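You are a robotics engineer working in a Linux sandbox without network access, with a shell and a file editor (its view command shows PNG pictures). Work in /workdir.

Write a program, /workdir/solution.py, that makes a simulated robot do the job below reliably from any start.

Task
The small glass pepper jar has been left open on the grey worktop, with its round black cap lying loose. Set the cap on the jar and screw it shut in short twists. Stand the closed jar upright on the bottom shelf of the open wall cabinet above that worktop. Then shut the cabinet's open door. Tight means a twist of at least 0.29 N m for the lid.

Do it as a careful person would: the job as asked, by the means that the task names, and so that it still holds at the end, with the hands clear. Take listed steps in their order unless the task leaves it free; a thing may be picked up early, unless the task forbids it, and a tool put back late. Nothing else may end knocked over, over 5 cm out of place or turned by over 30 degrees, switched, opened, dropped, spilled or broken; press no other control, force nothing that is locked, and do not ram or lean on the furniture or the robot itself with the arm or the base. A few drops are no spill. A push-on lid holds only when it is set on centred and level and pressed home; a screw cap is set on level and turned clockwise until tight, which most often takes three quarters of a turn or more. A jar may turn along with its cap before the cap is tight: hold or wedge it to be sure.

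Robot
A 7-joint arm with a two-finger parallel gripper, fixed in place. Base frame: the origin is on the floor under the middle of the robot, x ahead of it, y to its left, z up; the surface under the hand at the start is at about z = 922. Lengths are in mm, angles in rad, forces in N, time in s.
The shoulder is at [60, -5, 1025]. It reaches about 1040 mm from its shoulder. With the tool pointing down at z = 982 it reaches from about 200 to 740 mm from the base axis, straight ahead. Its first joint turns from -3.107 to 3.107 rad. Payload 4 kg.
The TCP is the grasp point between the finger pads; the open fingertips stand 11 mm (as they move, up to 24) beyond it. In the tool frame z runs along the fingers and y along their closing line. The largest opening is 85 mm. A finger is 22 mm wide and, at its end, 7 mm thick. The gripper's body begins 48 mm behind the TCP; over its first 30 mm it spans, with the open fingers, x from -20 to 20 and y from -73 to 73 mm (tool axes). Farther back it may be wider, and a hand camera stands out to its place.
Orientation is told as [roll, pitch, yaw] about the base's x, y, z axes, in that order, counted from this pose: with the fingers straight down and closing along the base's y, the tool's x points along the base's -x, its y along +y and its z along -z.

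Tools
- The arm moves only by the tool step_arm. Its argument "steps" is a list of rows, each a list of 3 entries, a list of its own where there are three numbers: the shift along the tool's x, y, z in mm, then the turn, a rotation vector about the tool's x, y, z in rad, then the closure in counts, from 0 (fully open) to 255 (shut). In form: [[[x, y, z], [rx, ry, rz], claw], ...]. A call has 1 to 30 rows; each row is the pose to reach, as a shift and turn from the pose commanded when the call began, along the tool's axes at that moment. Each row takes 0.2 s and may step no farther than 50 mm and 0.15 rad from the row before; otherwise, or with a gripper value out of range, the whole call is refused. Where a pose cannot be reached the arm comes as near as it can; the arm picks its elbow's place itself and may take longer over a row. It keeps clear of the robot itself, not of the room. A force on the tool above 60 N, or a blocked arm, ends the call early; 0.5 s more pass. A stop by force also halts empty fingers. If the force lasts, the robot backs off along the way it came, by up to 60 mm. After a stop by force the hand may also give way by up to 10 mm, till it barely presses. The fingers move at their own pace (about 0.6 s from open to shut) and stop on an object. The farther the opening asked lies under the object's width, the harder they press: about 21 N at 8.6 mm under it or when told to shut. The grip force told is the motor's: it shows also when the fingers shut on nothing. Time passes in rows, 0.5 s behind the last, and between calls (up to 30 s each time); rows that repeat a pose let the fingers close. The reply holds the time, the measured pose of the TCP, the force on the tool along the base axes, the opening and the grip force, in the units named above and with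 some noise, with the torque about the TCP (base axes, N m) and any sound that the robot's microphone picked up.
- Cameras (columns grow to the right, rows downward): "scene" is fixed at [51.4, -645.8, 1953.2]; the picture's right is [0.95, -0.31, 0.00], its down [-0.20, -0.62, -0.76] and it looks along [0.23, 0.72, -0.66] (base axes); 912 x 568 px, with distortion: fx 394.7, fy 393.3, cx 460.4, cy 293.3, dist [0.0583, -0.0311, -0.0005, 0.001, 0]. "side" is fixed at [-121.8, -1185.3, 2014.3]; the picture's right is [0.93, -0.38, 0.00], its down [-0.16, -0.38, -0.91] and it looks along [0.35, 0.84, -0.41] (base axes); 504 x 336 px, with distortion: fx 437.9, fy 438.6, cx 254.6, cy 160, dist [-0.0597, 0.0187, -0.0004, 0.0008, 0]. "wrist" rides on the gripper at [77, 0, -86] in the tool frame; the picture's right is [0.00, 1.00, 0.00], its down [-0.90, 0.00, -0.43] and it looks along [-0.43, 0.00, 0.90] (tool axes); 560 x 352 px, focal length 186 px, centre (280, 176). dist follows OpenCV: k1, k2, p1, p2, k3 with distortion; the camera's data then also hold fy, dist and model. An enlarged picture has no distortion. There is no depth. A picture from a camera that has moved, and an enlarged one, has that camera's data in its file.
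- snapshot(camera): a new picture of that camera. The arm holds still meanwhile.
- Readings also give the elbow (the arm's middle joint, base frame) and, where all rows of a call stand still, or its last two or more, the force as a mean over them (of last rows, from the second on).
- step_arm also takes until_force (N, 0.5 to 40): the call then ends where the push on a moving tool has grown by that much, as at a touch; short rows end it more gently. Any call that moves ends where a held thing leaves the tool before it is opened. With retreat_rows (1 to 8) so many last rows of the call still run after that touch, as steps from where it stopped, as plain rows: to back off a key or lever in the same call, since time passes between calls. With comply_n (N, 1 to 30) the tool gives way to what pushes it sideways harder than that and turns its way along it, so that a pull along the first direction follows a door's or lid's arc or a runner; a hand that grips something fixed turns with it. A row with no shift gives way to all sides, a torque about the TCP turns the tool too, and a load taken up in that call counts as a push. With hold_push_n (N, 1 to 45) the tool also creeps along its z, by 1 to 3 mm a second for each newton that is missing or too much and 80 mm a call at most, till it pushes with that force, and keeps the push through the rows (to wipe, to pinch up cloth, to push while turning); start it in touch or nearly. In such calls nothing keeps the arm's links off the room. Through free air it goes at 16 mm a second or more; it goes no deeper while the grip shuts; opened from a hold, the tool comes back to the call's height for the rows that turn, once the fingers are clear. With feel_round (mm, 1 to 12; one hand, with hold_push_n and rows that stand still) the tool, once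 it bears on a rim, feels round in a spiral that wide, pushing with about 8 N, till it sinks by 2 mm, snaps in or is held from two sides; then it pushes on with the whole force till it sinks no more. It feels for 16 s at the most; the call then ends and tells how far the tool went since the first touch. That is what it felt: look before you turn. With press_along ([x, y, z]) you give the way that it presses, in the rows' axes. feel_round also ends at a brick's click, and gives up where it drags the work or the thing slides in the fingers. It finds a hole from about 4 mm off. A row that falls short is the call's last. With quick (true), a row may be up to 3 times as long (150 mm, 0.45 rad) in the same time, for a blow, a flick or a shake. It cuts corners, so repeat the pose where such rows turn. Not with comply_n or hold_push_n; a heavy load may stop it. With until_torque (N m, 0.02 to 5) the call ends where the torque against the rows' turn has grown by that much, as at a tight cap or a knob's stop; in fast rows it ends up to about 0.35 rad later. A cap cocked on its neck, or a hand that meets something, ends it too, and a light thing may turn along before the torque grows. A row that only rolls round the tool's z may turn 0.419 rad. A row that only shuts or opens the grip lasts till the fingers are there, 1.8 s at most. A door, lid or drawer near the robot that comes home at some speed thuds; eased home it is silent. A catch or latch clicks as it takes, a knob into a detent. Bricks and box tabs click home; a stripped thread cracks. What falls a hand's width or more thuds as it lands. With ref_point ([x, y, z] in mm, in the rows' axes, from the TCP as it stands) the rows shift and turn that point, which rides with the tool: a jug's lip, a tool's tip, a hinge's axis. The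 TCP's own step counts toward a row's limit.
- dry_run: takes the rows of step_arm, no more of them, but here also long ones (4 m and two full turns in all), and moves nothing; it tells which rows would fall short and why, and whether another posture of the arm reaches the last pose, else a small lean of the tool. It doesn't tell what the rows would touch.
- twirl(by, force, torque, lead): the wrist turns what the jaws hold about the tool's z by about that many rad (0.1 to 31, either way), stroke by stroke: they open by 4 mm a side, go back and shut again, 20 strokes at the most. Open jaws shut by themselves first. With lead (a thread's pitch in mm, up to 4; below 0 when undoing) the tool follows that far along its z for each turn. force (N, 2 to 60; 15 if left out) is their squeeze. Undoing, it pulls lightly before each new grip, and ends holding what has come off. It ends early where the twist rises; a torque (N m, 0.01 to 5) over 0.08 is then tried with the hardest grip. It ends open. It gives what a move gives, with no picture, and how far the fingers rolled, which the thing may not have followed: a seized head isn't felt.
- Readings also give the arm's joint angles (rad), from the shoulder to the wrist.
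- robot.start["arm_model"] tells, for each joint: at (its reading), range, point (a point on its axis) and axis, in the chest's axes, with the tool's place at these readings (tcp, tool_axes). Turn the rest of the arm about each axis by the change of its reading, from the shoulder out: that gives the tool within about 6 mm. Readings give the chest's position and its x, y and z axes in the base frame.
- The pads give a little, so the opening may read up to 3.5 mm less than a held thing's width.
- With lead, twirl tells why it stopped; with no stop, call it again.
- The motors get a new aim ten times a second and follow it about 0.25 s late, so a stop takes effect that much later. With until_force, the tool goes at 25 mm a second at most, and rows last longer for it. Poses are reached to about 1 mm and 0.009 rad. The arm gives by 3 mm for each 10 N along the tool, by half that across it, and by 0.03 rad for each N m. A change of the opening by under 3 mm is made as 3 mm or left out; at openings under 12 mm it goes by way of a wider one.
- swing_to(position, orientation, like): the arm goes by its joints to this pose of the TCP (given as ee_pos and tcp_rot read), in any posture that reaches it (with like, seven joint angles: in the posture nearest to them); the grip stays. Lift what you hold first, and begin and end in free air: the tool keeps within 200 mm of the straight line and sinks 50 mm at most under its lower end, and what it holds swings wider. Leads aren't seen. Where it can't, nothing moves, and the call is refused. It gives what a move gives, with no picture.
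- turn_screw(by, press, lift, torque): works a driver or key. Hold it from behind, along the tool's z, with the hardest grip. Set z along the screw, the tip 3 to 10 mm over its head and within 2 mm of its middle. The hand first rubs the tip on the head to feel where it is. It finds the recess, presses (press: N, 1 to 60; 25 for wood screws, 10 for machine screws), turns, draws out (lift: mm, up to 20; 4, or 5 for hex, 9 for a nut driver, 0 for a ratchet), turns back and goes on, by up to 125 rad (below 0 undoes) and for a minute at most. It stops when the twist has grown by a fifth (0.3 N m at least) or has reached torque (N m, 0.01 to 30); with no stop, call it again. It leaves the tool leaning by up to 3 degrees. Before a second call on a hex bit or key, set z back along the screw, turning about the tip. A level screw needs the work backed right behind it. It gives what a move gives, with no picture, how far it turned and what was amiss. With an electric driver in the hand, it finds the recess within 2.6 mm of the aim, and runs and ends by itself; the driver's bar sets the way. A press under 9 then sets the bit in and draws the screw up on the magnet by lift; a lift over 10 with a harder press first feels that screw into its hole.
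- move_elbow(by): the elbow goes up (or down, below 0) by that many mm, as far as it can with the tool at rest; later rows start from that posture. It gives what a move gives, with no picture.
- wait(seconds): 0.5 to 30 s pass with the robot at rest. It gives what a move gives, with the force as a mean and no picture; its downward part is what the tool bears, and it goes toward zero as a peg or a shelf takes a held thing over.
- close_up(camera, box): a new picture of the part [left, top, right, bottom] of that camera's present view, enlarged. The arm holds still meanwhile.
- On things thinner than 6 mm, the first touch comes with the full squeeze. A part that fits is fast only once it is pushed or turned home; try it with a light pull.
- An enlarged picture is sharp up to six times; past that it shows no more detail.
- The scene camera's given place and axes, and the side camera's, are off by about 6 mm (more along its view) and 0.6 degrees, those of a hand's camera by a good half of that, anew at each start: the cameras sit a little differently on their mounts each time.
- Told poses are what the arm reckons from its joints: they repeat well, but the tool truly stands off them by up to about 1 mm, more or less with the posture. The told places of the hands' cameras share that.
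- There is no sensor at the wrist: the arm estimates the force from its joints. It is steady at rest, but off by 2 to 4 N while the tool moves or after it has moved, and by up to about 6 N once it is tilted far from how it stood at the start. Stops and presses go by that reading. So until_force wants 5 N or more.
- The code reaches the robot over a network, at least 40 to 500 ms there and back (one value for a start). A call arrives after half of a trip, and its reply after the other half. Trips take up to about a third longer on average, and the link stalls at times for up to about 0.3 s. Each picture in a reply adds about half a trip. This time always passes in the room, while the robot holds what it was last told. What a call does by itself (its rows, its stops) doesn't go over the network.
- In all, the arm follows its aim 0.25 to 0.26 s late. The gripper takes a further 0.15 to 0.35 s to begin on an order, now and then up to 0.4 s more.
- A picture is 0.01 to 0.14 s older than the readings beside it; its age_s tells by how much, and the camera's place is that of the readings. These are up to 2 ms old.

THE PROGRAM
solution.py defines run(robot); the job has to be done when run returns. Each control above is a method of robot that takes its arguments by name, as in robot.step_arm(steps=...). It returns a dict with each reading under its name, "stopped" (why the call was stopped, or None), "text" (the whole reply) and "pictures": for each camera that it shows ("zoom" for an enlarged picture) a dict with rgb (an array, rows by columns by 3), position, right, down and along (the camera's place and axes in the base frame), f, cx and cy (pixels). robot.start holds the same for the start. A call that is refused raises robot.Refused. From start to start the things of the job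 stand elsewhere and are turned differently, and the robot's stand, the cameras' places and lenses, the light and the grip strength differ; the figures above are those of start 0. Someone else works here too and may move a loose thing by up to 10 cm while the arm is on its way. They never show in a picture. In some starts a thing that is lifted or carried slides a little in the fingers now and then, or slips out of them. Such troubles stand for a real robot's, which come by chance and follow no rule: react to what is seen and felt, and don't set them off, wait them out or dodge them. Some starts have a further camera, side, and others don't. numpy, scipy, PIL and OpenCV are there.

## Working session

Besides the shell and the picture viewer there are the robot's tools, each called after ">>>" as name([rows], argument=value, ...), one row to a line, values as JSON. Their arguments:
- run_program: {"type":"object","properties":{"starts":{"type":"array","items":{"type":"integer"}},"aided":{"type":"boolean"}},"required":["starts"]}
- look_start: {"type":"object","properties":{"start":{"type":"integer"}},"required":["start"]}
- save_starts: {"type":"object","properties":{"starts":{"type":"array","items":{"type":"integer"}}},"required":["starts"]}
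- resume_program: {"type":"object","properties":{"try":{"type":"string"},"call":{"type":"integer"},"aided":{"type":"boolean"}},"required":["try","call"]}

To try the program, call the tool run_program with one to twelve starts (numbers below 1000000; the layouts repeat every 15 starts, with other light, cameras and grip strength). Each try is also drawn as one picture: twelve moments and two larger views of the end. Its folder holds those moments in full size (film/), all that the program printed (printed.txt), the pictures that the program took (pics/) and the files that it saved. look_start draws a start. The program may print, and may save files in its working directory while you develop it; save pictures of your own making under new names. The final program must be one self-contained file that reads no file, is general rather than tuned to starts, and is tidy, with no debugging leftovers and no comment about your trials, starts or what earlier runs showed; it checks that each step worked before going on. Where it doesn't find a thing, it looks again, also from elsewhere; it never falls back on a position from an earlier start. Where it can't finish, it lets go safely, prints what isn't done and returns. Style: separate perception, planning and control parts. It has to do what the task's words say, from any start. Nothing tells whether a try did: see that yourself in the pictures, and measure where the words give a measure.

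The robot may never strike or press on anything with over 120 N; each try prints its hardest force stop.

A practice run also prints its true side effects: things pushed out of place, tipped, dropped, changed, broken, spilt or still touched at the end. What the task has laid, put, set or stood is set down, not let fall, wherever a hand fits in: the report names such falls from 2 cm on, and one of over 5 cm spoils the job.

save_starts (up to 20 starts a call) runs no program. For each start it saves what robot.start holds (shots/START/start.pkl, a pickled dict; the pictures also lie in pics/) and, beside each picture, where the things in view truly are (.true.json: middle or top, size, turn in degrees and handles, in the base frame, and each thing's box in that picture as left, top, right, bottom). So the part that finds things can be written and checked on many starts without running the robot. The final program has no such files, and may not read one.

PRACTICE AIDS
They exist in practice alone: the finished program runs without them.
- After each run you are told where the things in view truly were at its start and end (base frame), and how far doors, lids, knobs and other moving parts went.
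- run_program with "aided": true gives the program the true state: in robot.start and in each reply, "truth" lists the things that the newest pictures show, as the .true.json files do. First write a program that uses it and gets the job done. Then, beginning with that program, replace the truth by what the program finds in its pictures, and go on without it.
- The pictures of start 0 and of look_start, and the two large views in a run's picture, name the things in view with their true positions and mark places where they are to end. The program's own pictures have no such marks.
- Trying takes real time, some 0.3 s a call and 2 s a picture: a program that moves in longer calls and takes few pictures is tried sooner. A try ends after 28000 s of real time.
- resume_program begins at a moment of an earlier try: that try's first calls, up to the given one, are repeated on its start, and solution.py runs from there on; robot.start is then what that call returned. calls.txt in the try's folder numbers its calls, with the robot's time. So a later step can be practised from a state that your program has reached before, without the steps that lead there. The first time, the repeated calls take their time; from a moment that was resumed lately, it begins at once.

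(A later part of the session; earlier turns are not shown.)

```bash
cd /workdir && ls -la . src dev && cat src/p0_common.py && cat src/p3_control.py
```

```text
.:
total 76
drwxr-xr-x  9 agent agent  4096 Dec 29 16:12 .
drwxr-xr-x 22 root  root   4096 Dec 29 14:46 ..
drwxr-xr-x  2 agent agent  4096 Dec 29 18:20 dev
drwxr-xr-x  2 agent agent  4096 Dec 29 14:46 pics
drwxr-xr-x 36 agent agent  4096 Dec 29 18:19 runs
drwxr-xr-x 37 agent agent  4096 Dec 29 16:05 shots
-rw-r--r--  1 agent agent 39069 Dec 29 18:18 solution.py
drwxr-xr-x  2 agent agent  4096 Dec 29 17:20 src
drwxr-xr-x  3 agent agent  4096 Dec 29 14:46 start0
drwxr-xr-x  2 agent agent  4096 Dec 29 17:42 work

dev:
total 160
drwxr-xr-x 2 agent agent 4096 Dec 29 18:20 .
drwxr-xr-x 9 agent agent 4096 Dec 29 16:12 ..
-rw-r--r-- 1 agent agent 1833 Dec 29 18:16 aid.py
-rw-r--r-- 1 agent agent 1866 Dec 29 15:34 base.py
-rw-r--r-- 1 agent agent 1650 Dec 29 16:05 data.py
-rw-r--r-- 1 agent agent 1524 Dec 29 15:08 e1.py
-rw-r--r-- 1 agent agent  895 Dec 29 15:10 e2.py
-rw-r--r-- 1 agent agent 1106 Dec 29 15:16 e3.py
-rw-r--r-- 1 agent agent 1261 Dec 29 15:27 e4.py
-rw-r--r-- 1 agent agent 1711 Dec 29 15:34 e5.py
-rw-r--r-- 1 agent agent 1938 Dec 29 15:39 e6.py
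-rw-r--r-- 1 agent agent 2021 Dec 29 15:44 e7.py
-rw-r--r-- 1 agent agent 1644 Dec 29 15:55 e8.py
-rw-r--r-- 1 agent agent  967 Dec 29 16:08 e9.py
-rw-r--r-- 1 agent agent 1461 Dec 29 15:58 kin.py
-rw-r--r-- 1 agent agent  255 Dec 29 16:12 lib.py
-rw-r--r-- 1 agent agent  549 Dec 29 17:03 logs.py
-rw-r--r-- 1 agent agent  286 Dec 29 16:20 mk.sh
-rw-r--r-- 1 agent agent  716 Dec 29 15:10 mont.py
-rw-r--r-- 1 agent agent 1819 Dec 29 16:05 ortho.py
-rw-r--r-- 1 agent agent  646 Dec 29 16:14 t1.py
-rw-r--r-- 1 agent agent  630 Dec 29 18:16 t10.py
-rw-r--r-- 1 agent agent 1175 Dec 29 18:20 t11.py
-rw-r--r-- 1 agent agent  771 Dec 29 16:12 t2.py
-rw-r--r-- 1 agent agent 1071 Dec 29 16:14 t3.py
-rw-r--r-- 1 agent agent 1450 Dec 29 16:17 t4.py
-rw-r--r-- 1 agent agent  444 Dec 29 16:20 t5.py
-rw-r--r-- 1 agent agent  833 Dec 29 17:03 t6.py
-rw-r--r-- 1 agent agent 1006 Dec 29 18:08 t7.py
-rw-r--r-- 1 agent agent  729 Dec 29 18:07 t8.py
-rw-r--r-- 1 agent agent 1630 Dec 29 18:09 t9.py
-rw-r--r-- 1 agent agent 1148 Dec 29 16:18 truth_eyes.py
-rw-r--r-- 1 agent agent 1213 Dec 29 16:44 x1.py
-rw-r--r-- 1 agent agent 1043 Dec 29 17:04 x2.py
-rw-r--r-- 1 agent agent 1100 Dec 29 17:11 x3.py
-rw-r--r-- 1 agent agent 1375 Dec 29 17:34 x4.py
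-rw-r--r-- 1 agent agent 1530 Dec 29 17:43 x5.py
-rw-r--r-- 1 agent agent 1298 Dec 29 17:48 x6.py
-rw-r--r-- 1 agent agent  171 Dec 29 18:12 x7.py
-rw-r--r-- 1 agent agent  958 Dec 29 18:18 x8.py

src:
total 48
drwxr-xr-x 2 agent agent  4096 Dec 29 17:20 .
drwxr-xr-x 9 agent agent  4096 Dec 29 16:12 ..
-rw-r--r-- 1 agent agent  3604 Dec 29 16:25 p0_common.py
-rw-r--r-- 1 agent agent 19163 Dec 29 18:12 p2_planning.py
-rw-r--r-- 1 agent agent  3880 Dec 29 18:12 p3_control.py
-rw-r--r-- 1 agent agent  8483 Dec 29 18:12 p4_job.py
"""Cap the pepper jar, stand it in the wall cabinet and shut the cabinet's door.

The file has four parts: geometry, perception, planning and control. Lengths are in mm, angles
in rad. The furniture is described in a kitchen frame (origin under the hinge of the open door,
x into the cabinet, y to the left); where that frame lies, and where the jar and the cap are,
is found in the pictures.
"""
from collections import namedtuple

import cv2
import numpy as np
from scipy import ndimage, optimize
from scipy.sparse import csr_matrix
from scipy.sparse.csgraph import dijkstra
from scipy.spatial.distance import cdist
from scipy.spatial.transform import Rotation

# ======================================================================================
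# Geometry
# ======================================================================================

WORKTOP_Z = 922.0
WORKTOP_FRONT, WORKTOP_BACK, WORKTOP_LEFT, WORKTOP_RIGHT = -345.0, 290.0, 8.0, -1175.0
CABINET_Z, SHELF_Z, SHELF_FRONT = 1368.0, 1382.0, 38.0
DOOR_WIDTH, DOOR_THICKNESS, DOOR_TOP = 554.0, 18.0, 2128.0

JAR_RADIUS, JAR_HEIGHT = 21.5, 100.0
CAP_RADIUS, CAP_HEIGHT = 19.5, 18.0
CLOSED_HEIGHT = 104.0
PALM_DEPTH = 49.0

UP = np.array([0.0, 0.0, 1.0])
TOOL_AT_ZERO = np.diag([-1.0, 1.0, -1.0])

Pose = namedtuple("Pose", "pos rot")


class Trouble(Exception):
    """A step did not work."""


def turn(vector):
    return Rotation.from_rotvec(vector).as_matrix()


def turn_between(rot_a, rot_b):
    """Rotation vector from one orientation to another, in the axes of the first."""
    return Rotation.from_matrix(rot_a.T @ rot_b).as_rotvec()


def heading(angle):
    return np.array([np.cos(angle), np.sin(angle), 0.0])


def bearing(vector):
    return float(np.arctan2(vector[1], vector[0]))


def at_height(place, z):
    return np.array([place[0], place[1], z], float)


def tool_rot(azimuth, dip):
    """Fingers toward the azimuth and dipped below level, closing sideways, camera on top."""
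    ahead = heading(azimuth)
    z = np.cos(dip) * ahead - np.sin(dip) * UP
    x = np.sin(dip) * ahead + np.cos(dip) * UP
    return np.column_stack([x, np.cross(z, x), z])


def top_down(place, z, azimuth):
    return Pose(at_height(place, z), tool_rot(azimuth, np.pi / 2))


def shifted(pose, shift):
    return Pose(pose.pos + shift, pose.rot)


def between(start, goal, share):
    return Pose(start.pos + share * (goal.pos - start.pos),
                start.rot @ turn(share * turn_between(start.rot, goal.rot)))


def straight_line(start, goal, step, angle_step):
    """Evenly spaced poses after the start, up to the goal."""
    shift, spin = goal.pos - start.pos, turn_between(start.rot, goal.rot)
    count = int(max(np.linalg.norm(shift) / step, np.linalg.norm(spin) / angle_step)) + 1
    return [between(start, goal, k / count) for k in range(1, count + 1)]


class Kitchen:
    """Where the kitchen frame lies in the base frame, and how far the door stands open."""

    def __init__(self, x, y, yaw, door=np.pi / 2):
        self.origin, self.yaw, self.door = np.array([x, y, 0.0]), yaw, door
        self.rot = turn(yaw * UP)

    def to_base(self, points):
        return np.asarray(points, float) @ self.rot.T + self.origin

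    def from_base(self, points):
        return (np.asarray(points, float) - self.origin) @ self.rot


def door_points(angle, points):
    """Kitchen coordinates of points given as (from the hinge, out of the outer face, z)."""
    along = [-np.sin(angle), -np.cos(angle), 0.0]
    out = [-np.cos(angle), np.sin(angle), 0.0]
    return np.asarray(points, float) @ np.array([along, out, UP])


# ======================================================================================
# Control
# ======================================================================================

OPEN, WIDE_OF_CAP, SHUT = 0, 75, 255
TOUCH = 6.0


class Hand:
    """The robot's controls, in terms of poses in the base frame."""

    def __init__(self, robot):
        self.robot, self.reading, self.claw = robot, robot.start, OPEN
        self.aim = self.pose

    @property
    def pose(self):
        rot = Rotation.from_euler("xyz", self.reading["tcp_rot"]).as_matrix() @ TOOL_AT_ZERO
        return Pose(np.array(self.reading["ee_pos"], float), rot)

    @property
    def posture(self):
        return np.array(self.reading["joint angles"], float)

    @property
    def width(self):
        return self.reading["gripper_width"]

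    @property
    def force(self):
        return np.array(self.reading["ft_force"], float)

    def step(self, rows, **options):
        """Run rows of (shift, turn) in the tool's axes. Tells whether an asked stop came."""
        steps = [[list(map(float, shift)), list(map(float, spin)), self.claw] for shift, spin in rows]
        self.reading = self.robot.step_arm(steps=steps, **options)
        why = self.reading["stopped"]
        shift, spin = rows[-1]
        aim = Pose(self.aim.pos + self.aim.rot @ shift, self.aim.rot @ turn(spin))
        trust = 1.0 if why or np.linalg.norm(self.pose.pos - aim.pos) > 2.5 else 0.2
        self.aim = between(aim, self.pose, trust)
        if why and "asked" not in why:
            raise Trouble(why)
        return bool(why)

    def through(self, poses, **options):
        here = self.aim
        return self.step([(here.rot.T @ (pose.pos - here.pos), turn_between(here.rot, pose.rot))
                          for pose in poses], **options)

    def move(self, goal, pace=45.0):
        """Go straight to a pose, starting and ending gently. The pace is in mm a row."""
        here = self.aim
        shift, spin = goal.pos - here.pos, turn_between(here.rot, goal.rot)
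        count = int(1.5 * max(np.linalg.norm(shift) / pace, np.linalg.norm(spin) / 0.14)) + 1
        share = np.arange(1, count + 1) / count
        poses = [between(here, goal, k ** 2 * (3 - 2 * k)) for k in share]
        for first in range(0, count, 30):
            self.through(poses[first:first + 30])

    def settle(self, goal):
        """Go to a pose and correct what is left of the error."""
        self.move(goal)
        for _ in range(3):
            if (np.linalg.norm(self.aim.pos - goal.pos) < 0.3
                    and np.linalg.norm(turn_between(self.aim.rot, goal.rot)) < 0.005):
                break
            self.move(goal)

    def feel(self, shift, force=TOUCH, pace=3.0):
        """Go slowly by a shift until something is touched. Tells whether it was."""
        here = self.aim
        pace = max(pace, np.linalg.norm(shift) / 29)
        return self.through(straight_line(here, shifted(here, shift), pace, 1), until_force=force)

    def grip(self, claw):
        self.claw = claw
        self.step([(np.zeros(3), np.zeros(3))] * 2)

    def holds(self, radius):
        return abs(self.width - (2 * radius - 0.5)) < 3.0

    def swing(self, posture, pose):
        angles = Rotation.from_matrix(pose.rot @ TOOL_AT_ZERO).as_euler("xyz")
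        self.reading = self.robot.swing_to(position=pose.pos.tolist(), orientation=angles.tolist(),
                                           like=posture.tolist())
        self.aim = between(pose, self.pose, 0.3)
        if self.reading["stopped"] or np.linalg.norm(self.pose.pos - pose.pos) > 15:
            raise Trouble(self.reading["stopped"] or "a swing fell short")

    def move_elbow(self, by):
        self.reading = self.robot.move_elbow(by=float(by))
        if self.reading["stopped"]:
            raise Trouble(self.reading["stopped"])
```

```bash
cd /workdir && cat src/p2_planning.py
```

```text
# ======================================================================================
# Planning
# ======================================================================================

# Boxes (x0, x1, y0, y1, z0, z1) in the kitchen frame.
FURNITURE = np.array([
    [WORKTOP_FRONT, 300, WORKTOP_RIGHT, WORKTOP_LEFT, 0, WORKTOP_Z],
    [280, 400, -1500, 1200, 0, 2400],                    # wall
    [-450, 300, 8, 800, 0, 940],                         # range
    [-370, 300, 170, 800, 0, 990],                       # what lies on it
    [-100, 300, 170, 800, 0, 1240],
    [190, 300, 8, 800, 0, 1170],                         # its back panel
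    [110, 300, -1100, -760, 0, 1210],                    # far corner of the worktop
    [-2000, 300, -2000, 2000, 0, 905],                   # all that stands on the floor
    [20, 300, -556, 0, CABINET_Z, SHELF_Z],              # bottom shelf
    [190, 300, -556, 0, SHELF_Z, 1540],                  # crockery at its back
    [20, 300, -556, 0, 1630, DOOR_TOP],                  # upper shelves
    [0, 300, -18, 0, CABINET_Z, DOOR_TOP],               # left side
    [0, 300, -1120, -556, CABINET_Z, DOOR_TOP],          # right half
    [-38, 0, -605, -575, 1425, 1560],                    # its handle
    [-10, 300, 0, 800, 1650, DOOR_TOP],                  # cabinet over the range
], float)

# Boxes in the coordinates of door_points: the leaf and its handle.
DOOR = np.array([[0, DOOR_WIDTH, -DOOR_THICKNESS, 0, CABINET_Z, DOOR_TOP],
                 [505, 530, 0, 40, 1422, 1555]], float)

# Boxes in the base frame: the robot's camera mast, its head, and the unseen room behind.
STAND = np.array([[-60, -15, 135, 175, 700, 1520],
                  [-65, 35, 105, 190, 1520, 1600],
                  [-2000, -350, -2000, 2000, 0, 2400]], float)

# Spheres (x, y, z, radius) in the tool frame that cover the hand and the open fingers.
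HAND = np.array([[0, 0, -255, 50], [0, 0, -205, 50], [0, 0, -160, 52], [0, 0, -118, 48],
                 [0, 0, -82, 42], [60, 25, -165, 36], [60, -25, -165, 36], [77, 0, -95, 32],
                 [-42, 0, -110, 22], [0, 48, -62, 30], [0, -48, -62, 30]], float)
FINGERS = np.array([[0, 52, -25, 20], [0, -52, -25, 20], [0, 47, 0, 16], [0, -47, 0, 16]], float)


def box_distance(points, boxes):
    """Distance from each point to the nearest box, below zero inside one."""
    gap = np.maximum(boxes[:, 0::2] - points[..., None, :], points[..., None, :] - boxes[:, 1::2])
    return (np.linalg.norm(np.maximum(gap, 0), axis=-1) + np.minimum(gap.max(-1), 0)).min(-1)


class Kinematics:
    """The arm's chain of joints. All methods take an array of postures, one to a row."""

    def __init__(self, start):
        model, chest = start["arm_model"], np.array(start["chest position"])
        self.zero, self.limits = np.array(model["at"]), np.array(model["range"])
        self.points = np.array(model["point"]) + chest
        self.axes = np.array(model["axis"]) / np.linalg.norm(model["axis"], axis=1)[:, None]
        self.tcp = np.array(model["tcp"]) + chest
        self.tool = Rotation.from_matrix(np.array(model["tool_axes"]).T).as_matrix()
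        self.shoulder = np.array([*self.points[0, :2], self.points[1, 2]])

    def forward(self, q):
        """The tool's place and orientation, and a point and the axis of each joint."""
        rot, shift = np.tile(np.eye(3), (len(q), 1, 1)), np.zeros((len(q), 3))
        points, axes = [], []
        for i, (point, axis) in enumerate(zip(self.points, self.axes)):
            points.append(rot @ point + shift)
            axes.append(rot @ axis)
            rot = rot @ turn(np.outer(q[:, i] - self.zero[i], axis))
            shift = points[-1] - rot @ point
        return rot @ self.tcp + shift, rot @ self.tool, np.stack(points, 1), np.stack(axes, 1)

    def pose(self, posture):
        pos, rot, _, _ = self.forward(posture[None])
        return Pose(pos[0], rot[0])

    def solve(self, q, pose, rounds, elbow_rise=None):
        """Bring postures to a pose by the least joint motion; also tells which got there.

        With elbow_rise, each round also raises the elbows by that much.
        """
        for _ in range(rounds):
            pos, rot, points, axes = self.forward(q)
            spin = Rotation.from_matrix(pose.rot @ rot.transpose(0, 2, 1)).as_rotvec()
            error = np.hstack([(pose.pos - pos) / 1000, spin])
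            jacobian = np.concatenate([np.cross(axes, pos[:, None] - points) / 1000, axes], 2)
            if elbow_rise is not None:
                lever = np.cross(axes, points[:, 3:4] - points)[..., 2:] / 1000
                jacobian = np.concatenate([jacobian, lever * (np.arange(7) < 3)[:, None]], 2)
                error = np.column_stack([error, elbow_rise / 1000])
            normal = jacobian.transpose(0, 2, 1) @ jacobian + 1e-5 * np.eye(error.shape[1])
            change = (jacobian @ np.linalg.solve(normal, error[..., None]))[..., 0]
            q = q + change / np.maximum(1, np.abs(change).max(1, keepdims=True) / 0.4)
        return q, np.linalg.norm(error[:, :6], axis=1) < 2e-3

    def freedom(self, q):
        """How far the joints are from their limits, and the elbow from being stretched out."""
        ends = np.minimum(q - self.limits[:, 0], self.limits[:, 1] - q).min(1)
        return np.minimum(ends, q[:, 3] - 0.25)

    def elbow_room(self, q):
        """swing_to keeps to a given posture only if its elbow is high: how much higher it is."""
        pos, _, points, _ = self.forward(q)
        return points[:, 3, 2] - np.maximum(pos[:, 2] - 85, self.shoulder[2] + 135)


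class Planner:
    """Chooses postures and routes that keep the arm clear of the room."""

    def __init__(self, kinematics, kitchen):
        self.arm, self.kitchen = kinematics, kitchen
        self.random = np.random.default_rng(0)
        self.worktop_empty = False

    def clearance(self, q, door=None, things=None):
        """Least gap of the links and of the hand.

        At work, things lists (place, radius, height) of what is to be kept clear of, and the
        fingers are left out. On the way, the arm stays above all that may stand on the worktop.
        """
        pos, rot, points, _ = self.arm.forward(q)
        shoulder, elbow, wrist = points[:, 1], points[:, 3], points[:, 5]
        links = [shoulder + k * (elbow - shoulder) for k in (0.4, 0.55, 0.7, 0.85, 1.0)]
        links += [elbow + k * (wrist - elbow) for k in (0.2, 0.4, 0.6, 0.8, 1.0)]
        hand = np.vstack([HAND, FINGERS]) if things is None else HAND
        centres = np.concatenate([np.stack(links, 1),
                                  pos[:, None] + hand[:, :3] @ rot.transpose(0, 2, 1)], 1)
        radii = np.r_[50, 50, 50, 55, 65, 55, 48, 48, 50, 55, hand[:, 3]]
        inside = self.kitchen.from_base(centres)
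        door_axes = door_points(self.kitchen.door if door is None else door, np.eye(3))
        gaps = np.minimum(box_distance(inside, FURNITURE), box_distance(centres, STAND))
        gaps = np.minimum(gaps, box_distance(inside @ door_axes.T, DOOR))
        if things is None and not self.worktop_empty:
            gaps = np.minimum(gaps, box_distance(inside, FURNITURE[:1] + [30, 0, 0, -60, 0, 95]))
        for place, radius, height in things or ():
            aside = np.linalg.norm(centres[..., :2] - place[:2], axis=-1) - radius
            above = centres[..., 2] - WORKTOP_Z - height
            gaps = np.minimum(gaps, np.hypot(np.maximum(aside, 0), np.maximum(above, 0)))
        column = np.stack([shoulder - k * UP for k in (0, 70, 140)] + links[:2], 1)
        to_column = np.linalg.norm(centres[:, len(links):, None] - column[:, None], axis=-1).min(-1)
        gaps[:, len(links):] = np.minimum(gaps[:, len(links):], to_column - 75)
        gaps -= radii
        return gaps[:, :len(links)].min(1), gaps[:, len(links):].min(1)

    def ease(self, q, door=None, things=()):
        """1 where there is ample room, 0 at a collision or a joint's end."""
        links, hand = self.clearance(q, door, things)
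        return np.minimum.reduce([links / 50, hand / 8, self.arm.freedom(q) / 0.25, np.ones(len(q))])

    def rehearse(self, q, poses, things=(), doors=None):
        """Follow straight lines through the poses as step_arm does, from each posture.

        Gives the least ease on the way, and the last postures.
        """
        ease = np.ones(len(q))
        for i, goal in enumerate(poses):
            door = None if doors is None else doors[i]
            for pose in straight_line(poses[max(i - 1, 0)], goal, 40, 0.2):
                q, reached = self.arm.solve(q, pose, 3)
                ease = np.minimum(ease, np.where(reached, self.ease(q, door, things), -1))
        return ease, q

    def raise_elbow(self, q, pose, things=()):
        """Postures at the same pose that a swing can end in, and the least ease between."""
        rise, ease = np.maximum(-self.arm.elbow_room(q), 0), np.ones(len(q))
        for _ in range(8 if rise.any() else 0):
            q, _ = self.arm.solve(q, pose, 1, rise / 8)
            q, _ = self.arm.solve(q, pose, 1)
            ease = np.minimum(ease, self.ease(q, None, things))
        return q, np.where(self.arm.elbow_room(q) > -10, ease, -1)

    def postures(self, pose, now):
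        """A spread of postures that put the tool at the pose."""
        azimuth = bearing(pose.pos - 300 * pose.rot[:, 2] - self.arm.shoulder)
        swivel = np.repeat(np.linspace(-1.8, 1.8, 19), 3)
        seeds = np.zeros((len(swivel), 7))
        seeds[:, 0], seeds[:, 1], seeds[:, 2] = azimuth + swivel, 0.3 + 0.3 * swivel ** 2, swivel
        seeds[:, 3], seeds[:, 5] = 1.6, np.tile([1.2, -1.0, -0.3], 19)
        q, reached = self.arm.solve(np.vstack([seeds, now]), pose, 25)
        q = (q[reached] + np.pi) % (2 * np.pi) - np.pi
        flipped = q * [1, 1, 1, 1, 1, -1, 1] - np.pi * np.sign(q) * [0, 0, 0, 0, 1, 0, 1]
        q = np.vstack([q, flipped])
        return q[self.arm.freedom(q) > 0]

    def best_posture(self, poses, now, things=(), doors=None):
        """The posture at the first pose from which the others are best followed, and its ease."""
        q = self.postures(poses[0], now)
        if not len(q):
            return None, -1.0
        ease, _ = self.rehearse(q, poses, things, doors)
        ease = np.minimum(ease, self.raise_elbow(q, poses[0], things)[1])
        awkward = np.abs(q[:, [2, 4, 6]]).sum(1) + 2 * (q[:, 1] < 0) + 3 * (self.arm.elbow_room(q) < 0)
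        best = np.argmax(ease - 0.03 * np.abs(q - now).max(1) - 0.02 * awkward)
        return q[best], float(ease[best])

    def choose(self, options, now, things=(), doors=None):
        """The first list of poses that is followed with ease, else the best, and its posture."""
        best = None, None, 0.1
        for poses in options:
            posture, ease = self.best_posture(poses, now, things, doors)
            if ease > best[2] + 0.05:
                best = poses, posture, ease
            if ease > 0.8:
                break
        if best[0] is None:
            raise Trouble("the arm cannot get there")
        return best[:2]

    def route(self, start, goal, direct=True):
        """Postures between which the arm can swing by its joints, ending at the goal."""
        ends = np.array([start, goal])

        def room(q):
            return np.minimum.reduce([*self.clearance(q), self.arm.elbow_room(q) + 30])

        room_at_ends = room(ends)

        def clear(q):
            """Less room is asked near the ends of the way, if they have less themselves."""
            asked = room_at_ends - 3 + 50 * cdist(q[:, :6], ends[:, :6], "chebyshev")
            return room(q) >= np.minimum(asked.min(1), 30)

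        def free(a, b):
            return clear(np.linspace(a, b, int(np.abs(b - a).max() / 0.03) + 2)).all()

        if direct and free(start, goal):
            return [goal]
        found = []
        for spread in (0.4, 0.5, 0.6, 0.7, 0.8, 0.6, 0.8, 1.0):
            share = self.random.uniform(-0.2, 1.1, (2000, 1)) + self.random.normal(0, 0.2, (2000, 7))
            nodes = start + np.clip(share, 0, 1) * (goal - start)
            nodes += self.random.normal(0, spread, nodes.shape) * self.random.random((2000, 1))
            nodes = nodes[clear(nodes) & (self.arm.freedom(nodes) > 0.05)]
            path = self._shortest_path(np.vstack([ends, nodes]), clear, free)
            if path is not None:
                found.append(self._without_detours(path, free) if direct else list(path[1:]))
            if len(found) == 3:
                break
        if not found:
            raise Trouble("no free way for the arm")
        return min(found, key=lambda path: np.abs(np.diff([start] + path, axis=0))[:, :6].sum())

    def _shortest_path(self, nodes, clear, free):
        """From the first node to the second, moving elbow, wrist and tool as little as can be."""
        pos, _, points, _ = self.arm.forward(nodes)
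        marks = np.hstack([pos / 2, points[:, 3], points[:, 5], 150 * nodes])
        lengths = cdist(marks, marks)
        nearest = np.argsort(lengths, axis=1)[:, 1:11]
        linked = np.zeros(lengths.shape, bool)
        for column in nearest.T:
            linked[np.arange(len(nodes)), column] = clear((nodes + nodes[column]) / 2)
        linked[:2] = lengths[:2] < 300
        lengths *= linked | linked.T
        for _ in range(100):
            _, before = dijkstra(csr_matrix(lengths), indices=1, return_predecessors=True)
            if before[0] < 0:
                break
            path = [0]
            while path[-1] != 1:
                path.append(before[path[-1]])
            blocked = [(a, b) for a, b in zip(path, path[1:]) if not free(nodes[a], nodes[b])]
            if not blocked:
                return nodes[path]
            for a, b in blocked:
                lengths[a, b] = lengths[b, a] = 0
        return None

    @staticmethod
    def _without_detours(path, free):
        short, i = [], 0
        while i < len(path) - 1:
            i = next(j for j in range(len(path) - 1, i, -1) if j == i + 1 or free(path[i], path[j]))
            short.append(path[i])
        return short


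GRIP_HEIGHT = 62.0
HOVER = 85.0
SHELF_DEPTH = 100.0


def survey_pose(kitchen, y):
    """Where the wrist camera overlooks the worktop around this distance from the hinge."""
    return Pose(kitchen.to_base([-335, y, 1200]), tool_rot(kitchen.yaw, 0.95))


def side_approach(place, azimuth, dip):
    """Three poses that lead to a grip on a standing jar: from above, before it, at it."""
    grip = Pose(at_height(place, WORKTOP_Z + GRIP_HEIGHT), tool_rot(azimuth, dip))
    before = shifted(grip, -75 * heading(azimuth) + 25 * UP)
    return [shifted(before, 95 * UP), before, grip]


def working_room(planner, places, cap):
    """How well a jar at these places can be capped from above: a gap in mm, below 0 if not."""
    inside = planner.kitchen.from_base(np.c_[places, np.zeros(len(places))])
    reach = np.linalg.norm(places - planner.arm.shoulder[:2], axis=1)
    gaps = [reach - 460, 585 - reach, inside[:, 0] - WORKTOP_FRONT - 50, -110 - inside[:, 0],
            -150 - inside[:, 1], np.linalg.norm(places - cap, axis=1) - 105]
    return np.min(gaps, axis=0)


def work_spots(planner, jar, cap):
    """Places for capping the jar, first those that it gets to by a short way past the cap."""
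    grid = np.mgrid[WORKTOP_FRONT:0:15, -800:-100:15].reshape(2, -1).T
    spots = planner.kitchen.to_base(np.c_[grid, np.zeros(len(grid))])[:, :2]
    room = working_room(planner, spots, cap)
    way = spots - jar
    length = np.linalg.norm(way, axis=1)
    share = np.clip(way @ (cap - jar) / np.maximum(length, 1) ** 2, 0, 1)
    passing = np.linalg.norm(jar + share[:, None] * way - cap, axis=1)
    grazing = np.maximum(min(70, np.linalg.norm(cap - jar) - 1) - passing, 0)
    cost = length + 20 * grazing - 4 * np.minimum(room, 30)
    return spots[room > 8][np.argsort(cost[room > 8])]


def carry_options(planner, jar, spots):
    """Ways to take the jar by its side and bring it to one of the spots."""
    radial = bearing(jar - planner.arm.shoulder[:2])
    for spot in spots[:12:4]:
        swing = bearing(spot - planner.arm.shoulder[:2]) - radial
        for dip in (0.7, 0.5, 0.3):
            for aside in (0, -0.4, 0.4):
                yield (side_approach(jar, radial + aside, dip)
                       + side_approach(spot, radial + aside + swing, dip)[::-1])


def shelving_options(planner, jar):
    """Ways to take the closed jar by its side and stand it on the shelf."""
    kitchen = planner.kitchen
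    shoulder = planner.arm.shoulder[:2]
    for aside in (0, 0.3, -0.3, 0.6, -0.6, 0.8, -0.8):
        for dip in (0.2, 0.15):
            approach = side_approach(jar, bearing(jar - shoulder) + aside, dip)
            stand = Pose(kitchen.to_base([SHELF_DEPTH, -290, SHELF_Z + GRIP_HEIGHT]),
                         tool_rot(kitchen.yaw, dip))
            over = shifted(stand, 25 * UP)
            before = shifted(over, -170 * heading(kitchen.yaw))
            yield approach + [shifted(approach[-1], 60 * UP), before, over, stand]


def hooking_poses(neck, azimuth, depth):
    """Poses that hook the low edge of the tilted cap over the neck and then level the cap.

    The neck nests in the cap's skirt, which centres the light jar. The cap's mouth lies this
    deep beyond the TCP.
    """
    ahead_above_tilt = [(4, 8, .2), (4, 3, .2), (4, .7, .2), (4, .7, .2), (2, .7, .2), (0, .7, .2),
                        (-2, .7, .2), (-3.5, .5, .2), (-3.5, -.5, .2), (-3.5, -2, .2),
                        (-3.5, -2.5, .16), (-3.5, -3, .11), (-3, -4, .06), (-2.5, -4.5, .02),
                        (-1.5, -5, 0), (0, -6, 0)]
    poses = []
    for ahead, above, tilt in ahead_above_tilt:
        rot = tool_rot(azimuth, np.pi / 2 + tilt)
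        mouth = at_height(neck, WORKTOP_Z + JAR_HEIGHT + above) + ahead * heading(azimuth)
        poses.append(Pose(mouth - depth * rot[:, 2], rot))
    return poses


def door_pose(kitchen, angle, gap, reach):
    """Fingers up, their tips this far off the door's outer face, just over its lower edge.

    They start at this reach from the hinge, and slide outward as the door shuts.
    """
    along, out, _ = door_points(angle, np.eye(3))
    shut = np.clip(1 - angle / (np.pi / 2), 0, 1)
    z = UP - (0.1 + 0.55 * shut) * out + (0.05 + 0.1 * shut) * along
    z /= np.linalg.norm(z)
    x = out - (out @ z) * z
    x /= np.linalg.norm(x)
    corner = door_points(angle, [reach + (460 - reach) * shut ** 3, gap, CABINET_Z + 30])
    return Pose(kitchen.to_base(corner + 11 * x - 22 * z),
                kitchen.rot @ np.column_stack([x, np.cross(z, x), z]))


def door_path(kitchen, angles, reach):
    """Poses that come up from under the open door to its outer face and follow it shut."""
    beside = door_pose(kitchen, angles[0], 50, reach)
    rot = turn(0.68 * kitchen.rot @ door_points(angles[0], [0, 1, 0])) @ beside.rot
    under = Pose(at_height(beside.pos + 285 * (rot[:, 2] - beside.rot[:, 2]), CABINET_Z - 48), rot)
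    return [under, beside] + [door_pose(kitchen, angle, 0, reach) for angle in angles]
```

```bash
cd /workdir && cat src/p4_job.py && cat dev/truth_eyes.py dev/aid.py dev/mk.sh dev/x6.py
```

```text
TIGHT = 0.29


class Job:
    """The steps of the job. Each raises Trouble if it finds that it did not work."""

    def __init__(self, robot):
        self.hand, self.eyes = Hand(robot), Eyes(robot)
        self.arm = Kinematics(robot.start)
        self.kitchen = self.eyes.find_kitchen()
        self.planner = Planner(self.arm, self.kitchen)
        self.jar = self.cap = None

    # ---- getting about

    def swing(self, goal):
        """Take the empty hand to a posture along a free route."""
        for attempt in range(4):
            try:
                for waypoint in self.planner.route(self.hand.posture, goal, direct=attempt == 0):
                    start = self.hand.posture
                    count = int(np.abs((waypoint - start) * [1, 1, 1, 1, 1, 1, 0.5]).max()) + 1
                    for posture in np.linspace(start, waypoint, count + 1)[1:]:
                        self.hand.swing(posture, self.arm.pose(posture))
                return
            except self.hand.robot.Refused:
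                continue
        raise Trouble("the arm refused every route")

    def begin(self, options, things=(), doors=None):
        """Choose one of these lists of poses and go to its first pose."""
        poses, posture = self.planner.choose(options, self.hand.posture, things, doors)
        raised = self.planner.raise_elbow(posture[None], poses[0], things)[0][0]
        self.swing(raised)
        drop = self.arm.elbow_room(np.array([posture, self.hand.posture])) @ [1, -1]
        if drop < -15:
            self.hand.move_elbow(drop)
        print("begin", posture, self.hand.posture, self.planner.rehearse(self.hand.posture[None], poses, things, doors)[0])
        return poses

    def radial(self, place):
        return bearing(place - self.arm.shoulder[:2])

    # ---- the jar

    def survey(self):
        self.begin([[survey_pose(self.kitchen, -430)]])
        self.jar, self.cap = self.eyes.scan()

    def take_jar(self, approach):
        hand = self.hand
        hand.move(approach[1])
        seen = self.eyes.locate_jar(self.jar)
        shift = at_height(seen - self.jar, 0)
        self.jar = seen
        hand.move(shifted(approach[2], shift), 20)
        hand.grip(SHUT)
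        if not hand.holds(JAR_RADIUS):
            raise Trouble("the jar is not in the fingers")

    def bring_jar(self):
        hand = self.hand
        spots = work_spots(self.planner, self.jar, self.cap)
        poses = self.begin(carry_options(self.planner, self.jar, spots), [(self.cap, CAP_RADIUS, CAP_HEIGHT)])
        self.take_jar(poses[:3])
        hand.move(shifted(hand.pose, 7 * UP), 5)
        hand.move(shifted(poses[3], 7 * UP), 20)
        if not hand.feel(-16 * UP, pace=1.5):
            raise Trouble("the jar did not touch the worktop")
        self.jar = hand.pose.pos[:2]
        hand.grip(OPEN)
        hand.move(poses[4], 25)
        hand.move(poses[5])

    # ---- the cap

    def take_cap(self):
        hand = self.hand
        top = WORKTOP_Z + CAP_HEIGHT
        rim = WORKTOP_Z + JAR_HEIGHT
        azimuth = self.radial(self.cap)
        options = [[top_down(self.cap, top + HOVER + 30, azimuth + aside),
                    top_down(self.cap, top + 6, azimuth + aside)] for aside in (0, 0.7, -0.7, 1.4, -1.4)]
        poses = self.begin(options, [(self.jar, JAR_RADIUS, JAR_HEIGHT)])
        azimuth = bearing(poses[0].rot[:, 0])
        for height, aside in ((HOVER + 30, 0), (HOVER, 1.5), (HOVER, -1.5), (45, 0)):
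            hand.move(top_down(self.cap, top + height, azimuth + aside))
            self.cap = self.eyes.locate_cap(self.cap)
        hand.claw = WIDE_OF_CAP
        hand.settle(top_down(self.cap, top + 6, azimuth))
        hand.grip(SHUT)
        if not hand.holds(CAP_RADIUS):
            raise Trouble("the cap is not in the fingers")
        hand.move(top_down(self.cap, rim + 65, azimuth), 30)

    def set_cap_on(self):
        hand = self.hand
        rim = WORKTOP_Z + JAR_HEIGHT
        azimuth = self.radial(self.jar) + 0.5
        hand.move(top_down(self.jar, rim + HOVER, azimuth), 30)
        self.jar = self.eyes.locate_neck(self.jar, hand.pose)
        poses = hooking_poses(self.jar, azimuth, 24)
        hand.settle(poses[0])
        if not (hand.through(poses[1:], until_force=10) or hand.feel(-12 * UP, pace=2)):
            raise Trouble("the cap did not touch the jar")
        if hand.pose.pos[2] > rim + 17:
            raise Trouble("the cap does not sit on the neck")

    def spin_cap_down(self):
        hand = self.hand
        azimuth = self.radial(self.jar) + 0.55
        for stroke in range(4):
            if stroke:
                hand.settle(top_down(self.jar, height, azimuth))
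                hand.grip(SHUT)
            hand.step([(np.zeros(3), [0, 0, 0.14 * max(k, 0)]) for k in range(-1, 9)], hold_push_n=10)
            height = hand.pose.pos[2] - (0 if stroke else 2)
            hand.claw = WIDE_OF_CAP
            hand.step([(np.zeros(3), np.zeros(3))] * 2)
            hand.move(top_down(self.jar, height, azimuth))
        hand.claw = OPEN
        hand.move(top_down(self.jar, WORKTOP_Z + JAR_HEIGHT + HOVER, azimuth))

    def twist(self, push):
        """One short twist with the palm; gives the torque readings along it."""
        hand, torques = self.hand, []
        for _ in range(10):
            deeper = np.clip((push - hand.force[2]) * 0.3, -2, 3) if push else 0
            upright = hand.pose.rot.T @ np.cross(hand.pose.rot[:, 2], -UP)
            hand.step([([0, 0, deeper], 0.5 * upright + [0, 0, 0.12])])
            torques.append((hand.reading["moment"][2], hand.force[2]))
        return np.array(torques)

    def tighten_cap(self):
        hand = self.hand
        self.jar = self.eyes.locate_closed(self.jar)
        above = top_down(self.jar, WORKTOP_Z + CLOSED_HEIGHT - PALM_DEPTH + 8, self.radial(self.jar) + 0.6)
        hand.settle(above)
        idle = self.twist(0)[:, 0]
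        for _ in range(2):
            hand.settle(above)
            if not hand.feel(-14 * UP):
                raise Trouble("the palm did not touch the cap")
            hand.step([(np.zeros(3), np.zeros(3))] * 5, hold_push_n=40)
            readings = self.twist(54)
            print("torque", np.round(readings.T, 2), idle, readings[2:, 0].mean() - idle[2:].mean())
            hand.step([([0, 0, -9.0 * k], np.zeros(3)) for k in range(1, 6)])
            self.eyes.locate_closed(self.jar)
        hand.move(top_down(self.jar, WORKTOP_Z + JAR_HEIGHT + HOVER, self.radial(self.jar)))

    # ---- the cabinet

    def shelve_jar(self):
        hand = self.hand
        poses = self.begin(shelving_options(self.planner, self.jar))
        self.take_jar(poses[:3])
        for pose in poses[3:6]:
            hand.move(pose, 30)
            self.eyes.peek()
        if not hand.feel(-40 * UP, pace=2):
            raise Trouble("the jar did not touch the shelf")
        hand.grip(OPEN)
        hand.move(shifted(hand.pose, -90 * heading(self.kitchen.yaw)), 25)
        self.eyes.peek()
        hand.move(shifted(poses[4], -20 * heading(self.kitchen.yaw)))
        self.eyes.peek()
        self.planner.worktop_empty = True

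    def shut_door(self):
        hand, kitchen = self.hand, self.kitchen
        angles = list(np.linspace(kitchen.door, 0, 10))
        reaches = (390, 340, 290)
        options = [door_path(kitchen, angles, reach) for reach in reaches]
        hand.grip(SHUT)
        poses = self.begin(options, doors=angles[:1] * 2 + angles)
        reach = reaches[[option is poses for option in options].index(True)]
        hand.move(poses[1], 30)
        hand.move(door_pose(kitchen, angles[0], 15, reach), 15)
        for a, b in zip(angles, angles[1:]):
            hand.through([door_pose(kitchen, angle, 0, reach) for angle in np.linspace(a, max(b, 0.06), 9)[1:]], until_force=30)
            self.eyes.peek()
        for force in (10, 15, 15):
            hand.feel(kitchen.rot @ [45, 0, 0], force, 2)
            print("door", reach, kitchen.from_base(hand.pose.pos) - kitchen.from_base(poses[-1].pos), hand.force, hand.reading["text"].split("|")[-1][-200:])
            self.eyes.peek()
        hand.move(door_pose(kitchen, 0, 90, reach))
        self.eyes.peek()


def run(robot):
    job = Job(robot)
    job.survey()
    if working_room(job.planner, job.jar[None], job.cap)[0] < 0:
        job.bring_jar()
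    job.take_cap()
    job.set_cap_on()
    job.spin_cap_down()
    job.tighten_cap()
    job.shelve_jar()
    job.shut_door()
class Eyes:
    def __init__(s,robot): s.r=robot; s.shots=[]
    def find_kitchen(s):
        d=s.r.truth['near wall cabinet left door']; p=np.array(d['pivot']); v=p[:2]-np.array(d['centre'][:2])
        return Kitchen(p[0],p[1],round((np.arctan2(v[1],v[0])-np.arctan2(9,277))/np.pi*36)*np.pi/36)
    def where(s,n): return np.array(s.r.truth[n]['centre'][:2])
    def peek(s): return s.r.snapshot(camera='wrist')['pictures']['wrist']
    def zoom(s,p,r):
        c=s.peek(); d=p-c['position']; z=d@c['along']; u=c['f']*(d@c['right'])/z+c['cx']; v=c['f']*(d@c['down'])/z+c['cy']; h=c['f']*r/z
        if 0<u<560 and 0<v<352: s.r.close_up(camera='wrist',box=[int(max(u-h,0)),int(max(v-h,0)),int(min(u+h,560)),int(min(v+h,352))])
    def scan(s): s.peek(); return s.where('spice jar'),s.where('lid')
    def locate_jar(s,g): s.zoom(at_height(g,972),85); return s.where('spice jar')
    def locate_cap(s,g): s.zoom(at_height(g,931),45); return s.where('lid')
    def locate_neck(s,g,pose): s.zoom(at_height(g,1000),60); return s.where('spice jar')+s.where('lid')*0
    def locate_closed(s,g): s.zoom(at_height(g,1010),50); return s.where('spice jar')


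# ---------------- development only
import json, traceback
np.set_printoptions(suppress=True,precision=2,linewidth=200)
class Spy:
    def __init__(s,robot):
        s._r=robot; s.start=robot.start; s.Refused=robot.Refused; s.n=0; s.truth={}; s.log=open('log.txt','w'); s.keep(robot.start)
    def keep(s,r):
        for t in r.get('truth',[]) or []: s.truth[t['name']]=t
    def __getattr__(s,name):
        def call(**k):
            import inspect
            who='/'.join([f.function for f in inspect.stack()[1:6] if f.function not in('step','through','run','<listcomp>','<module>')][:3][::-1])
            s.n+=1
            try: r=getattr(s._r,name)(**k)
            except s.Refused as e:
                print(s.n,who,name,'REFUSED',e,'want',np.array(k.get('like',[])),file=s.log,flush=True); raise
            s.keep(r)
            if 'ee_pos' in r:
                extra=[x for x in r['text'].split('\n') if x.split(':')[0] not in ('clock','ee_pos','tcp_rot','ft_force','moment','gripper_width','grip_force','joint angles','elbow',"joints allow a turn about the tool's z of",'chest position','chest axes')]
                print(s.n,who,'t',r['clock'],'p',r['ee_pos'],'F',r['ft_force'],'M',r['moment'],'w',r['gripper_width'],r['grip_force'],'q',np.array(r['joint angles']),('want %s'%np.array(k['like'])) if 'like' in k else '',' '.join(extra)[:110],file=s.log,flush=True)
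            else:
                T={t['name']:t for t in r.get('truth',[]) or []}
                print(s.n,who,name,k.get('camera'),*[(n,T[n]['centre'],T[n]['yaw'],T[n]['tilt']) for n in ('spice jar','lid') if n in T],T.get('near wall cabinet left door',{}).get('now',''),file=s.log,flush=True)
            return r
        return call
_run=run
def run(robot):
    try: _run(Spy(robot))
    except Exception: print(traceback.format_exc()[-700:])
cd /workdir
case $1 in
aided) cat src/p0_common.py src/p2_planning.py src/p3_control.py dev/truth_eyes.py src/p4_job.py dev/aid.py $2 > solution.py;;
dev) cat src/p[0-9]*.py dev/aid.py $2 > solution.py;;
final) cat src/p[0-9]*.py > solution.py;;
esac
python3 -c "import solution"; date
def _run(robot):
    h=Hand(robot); az=bearing(h.pose.rot[:,0]); Z=np.zeros(3)
    def tr():
        robot.snapshot(camera='wrist'); j=robot.truth['spice jar']; l=robot.truth['lid']; return np.array(j['centre'][:2]),j['yaw'],(l['yaw']-j['yaw']+180)%360-180,j['tilt']
    def tw(push,d,n):
        T=[]
        for i in range(n):
            up=h.pose.rot.T@np.cross(h.pose.rot[:,2],-UP)
            side=h.pose.rot.T@at_height(h.force,0)*0.06
            h.step([(side+[0,0,np.clip((push-h.force[2])*0.3,-3,3.5)],0.7*up+[0,0,d])]); T.append([h.reading['moment'][2],*h.force,100*np.linalg.norm(up)])
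        return np.array(T)
    def series(tag,push,signs):
        for s in signs:
            T=tw(push,0.08*s,11); print(tag,push,s,T[:,0],'mean %.3f'%T[3:,0].mean(),T[3:,1:].mean(0),tr())
    j=tr()[0]
    h.settle(top_down(j,984,az)); h.feel(-14*UP); tw(56,0,7)
    series('palm',56,(1,)); tw(28,0,3); series('palm',28,(-1,1,-1))
    h.step([([0,0,-9.0*k],Z) for k in range(1,7)]); j=tr()[0]
    h.claw=WIDE_OF_CAP; h.settle(top_down(j,1031,az)); h.grip(SHUT); tw(28,0,4); series('finger',28,(1,-1,1,-1))
    h.step([([0,0,-8],Z)]); h.grip(OPEN); j=tr()[0]
    h.settle(top_down(j,984,az)); h.feel(-14*UP); tw(56,0,7); series('palm',56,(1,-1))
    h.step([([0,0,-9.0*k],Z) for k in range(1,9)])
```

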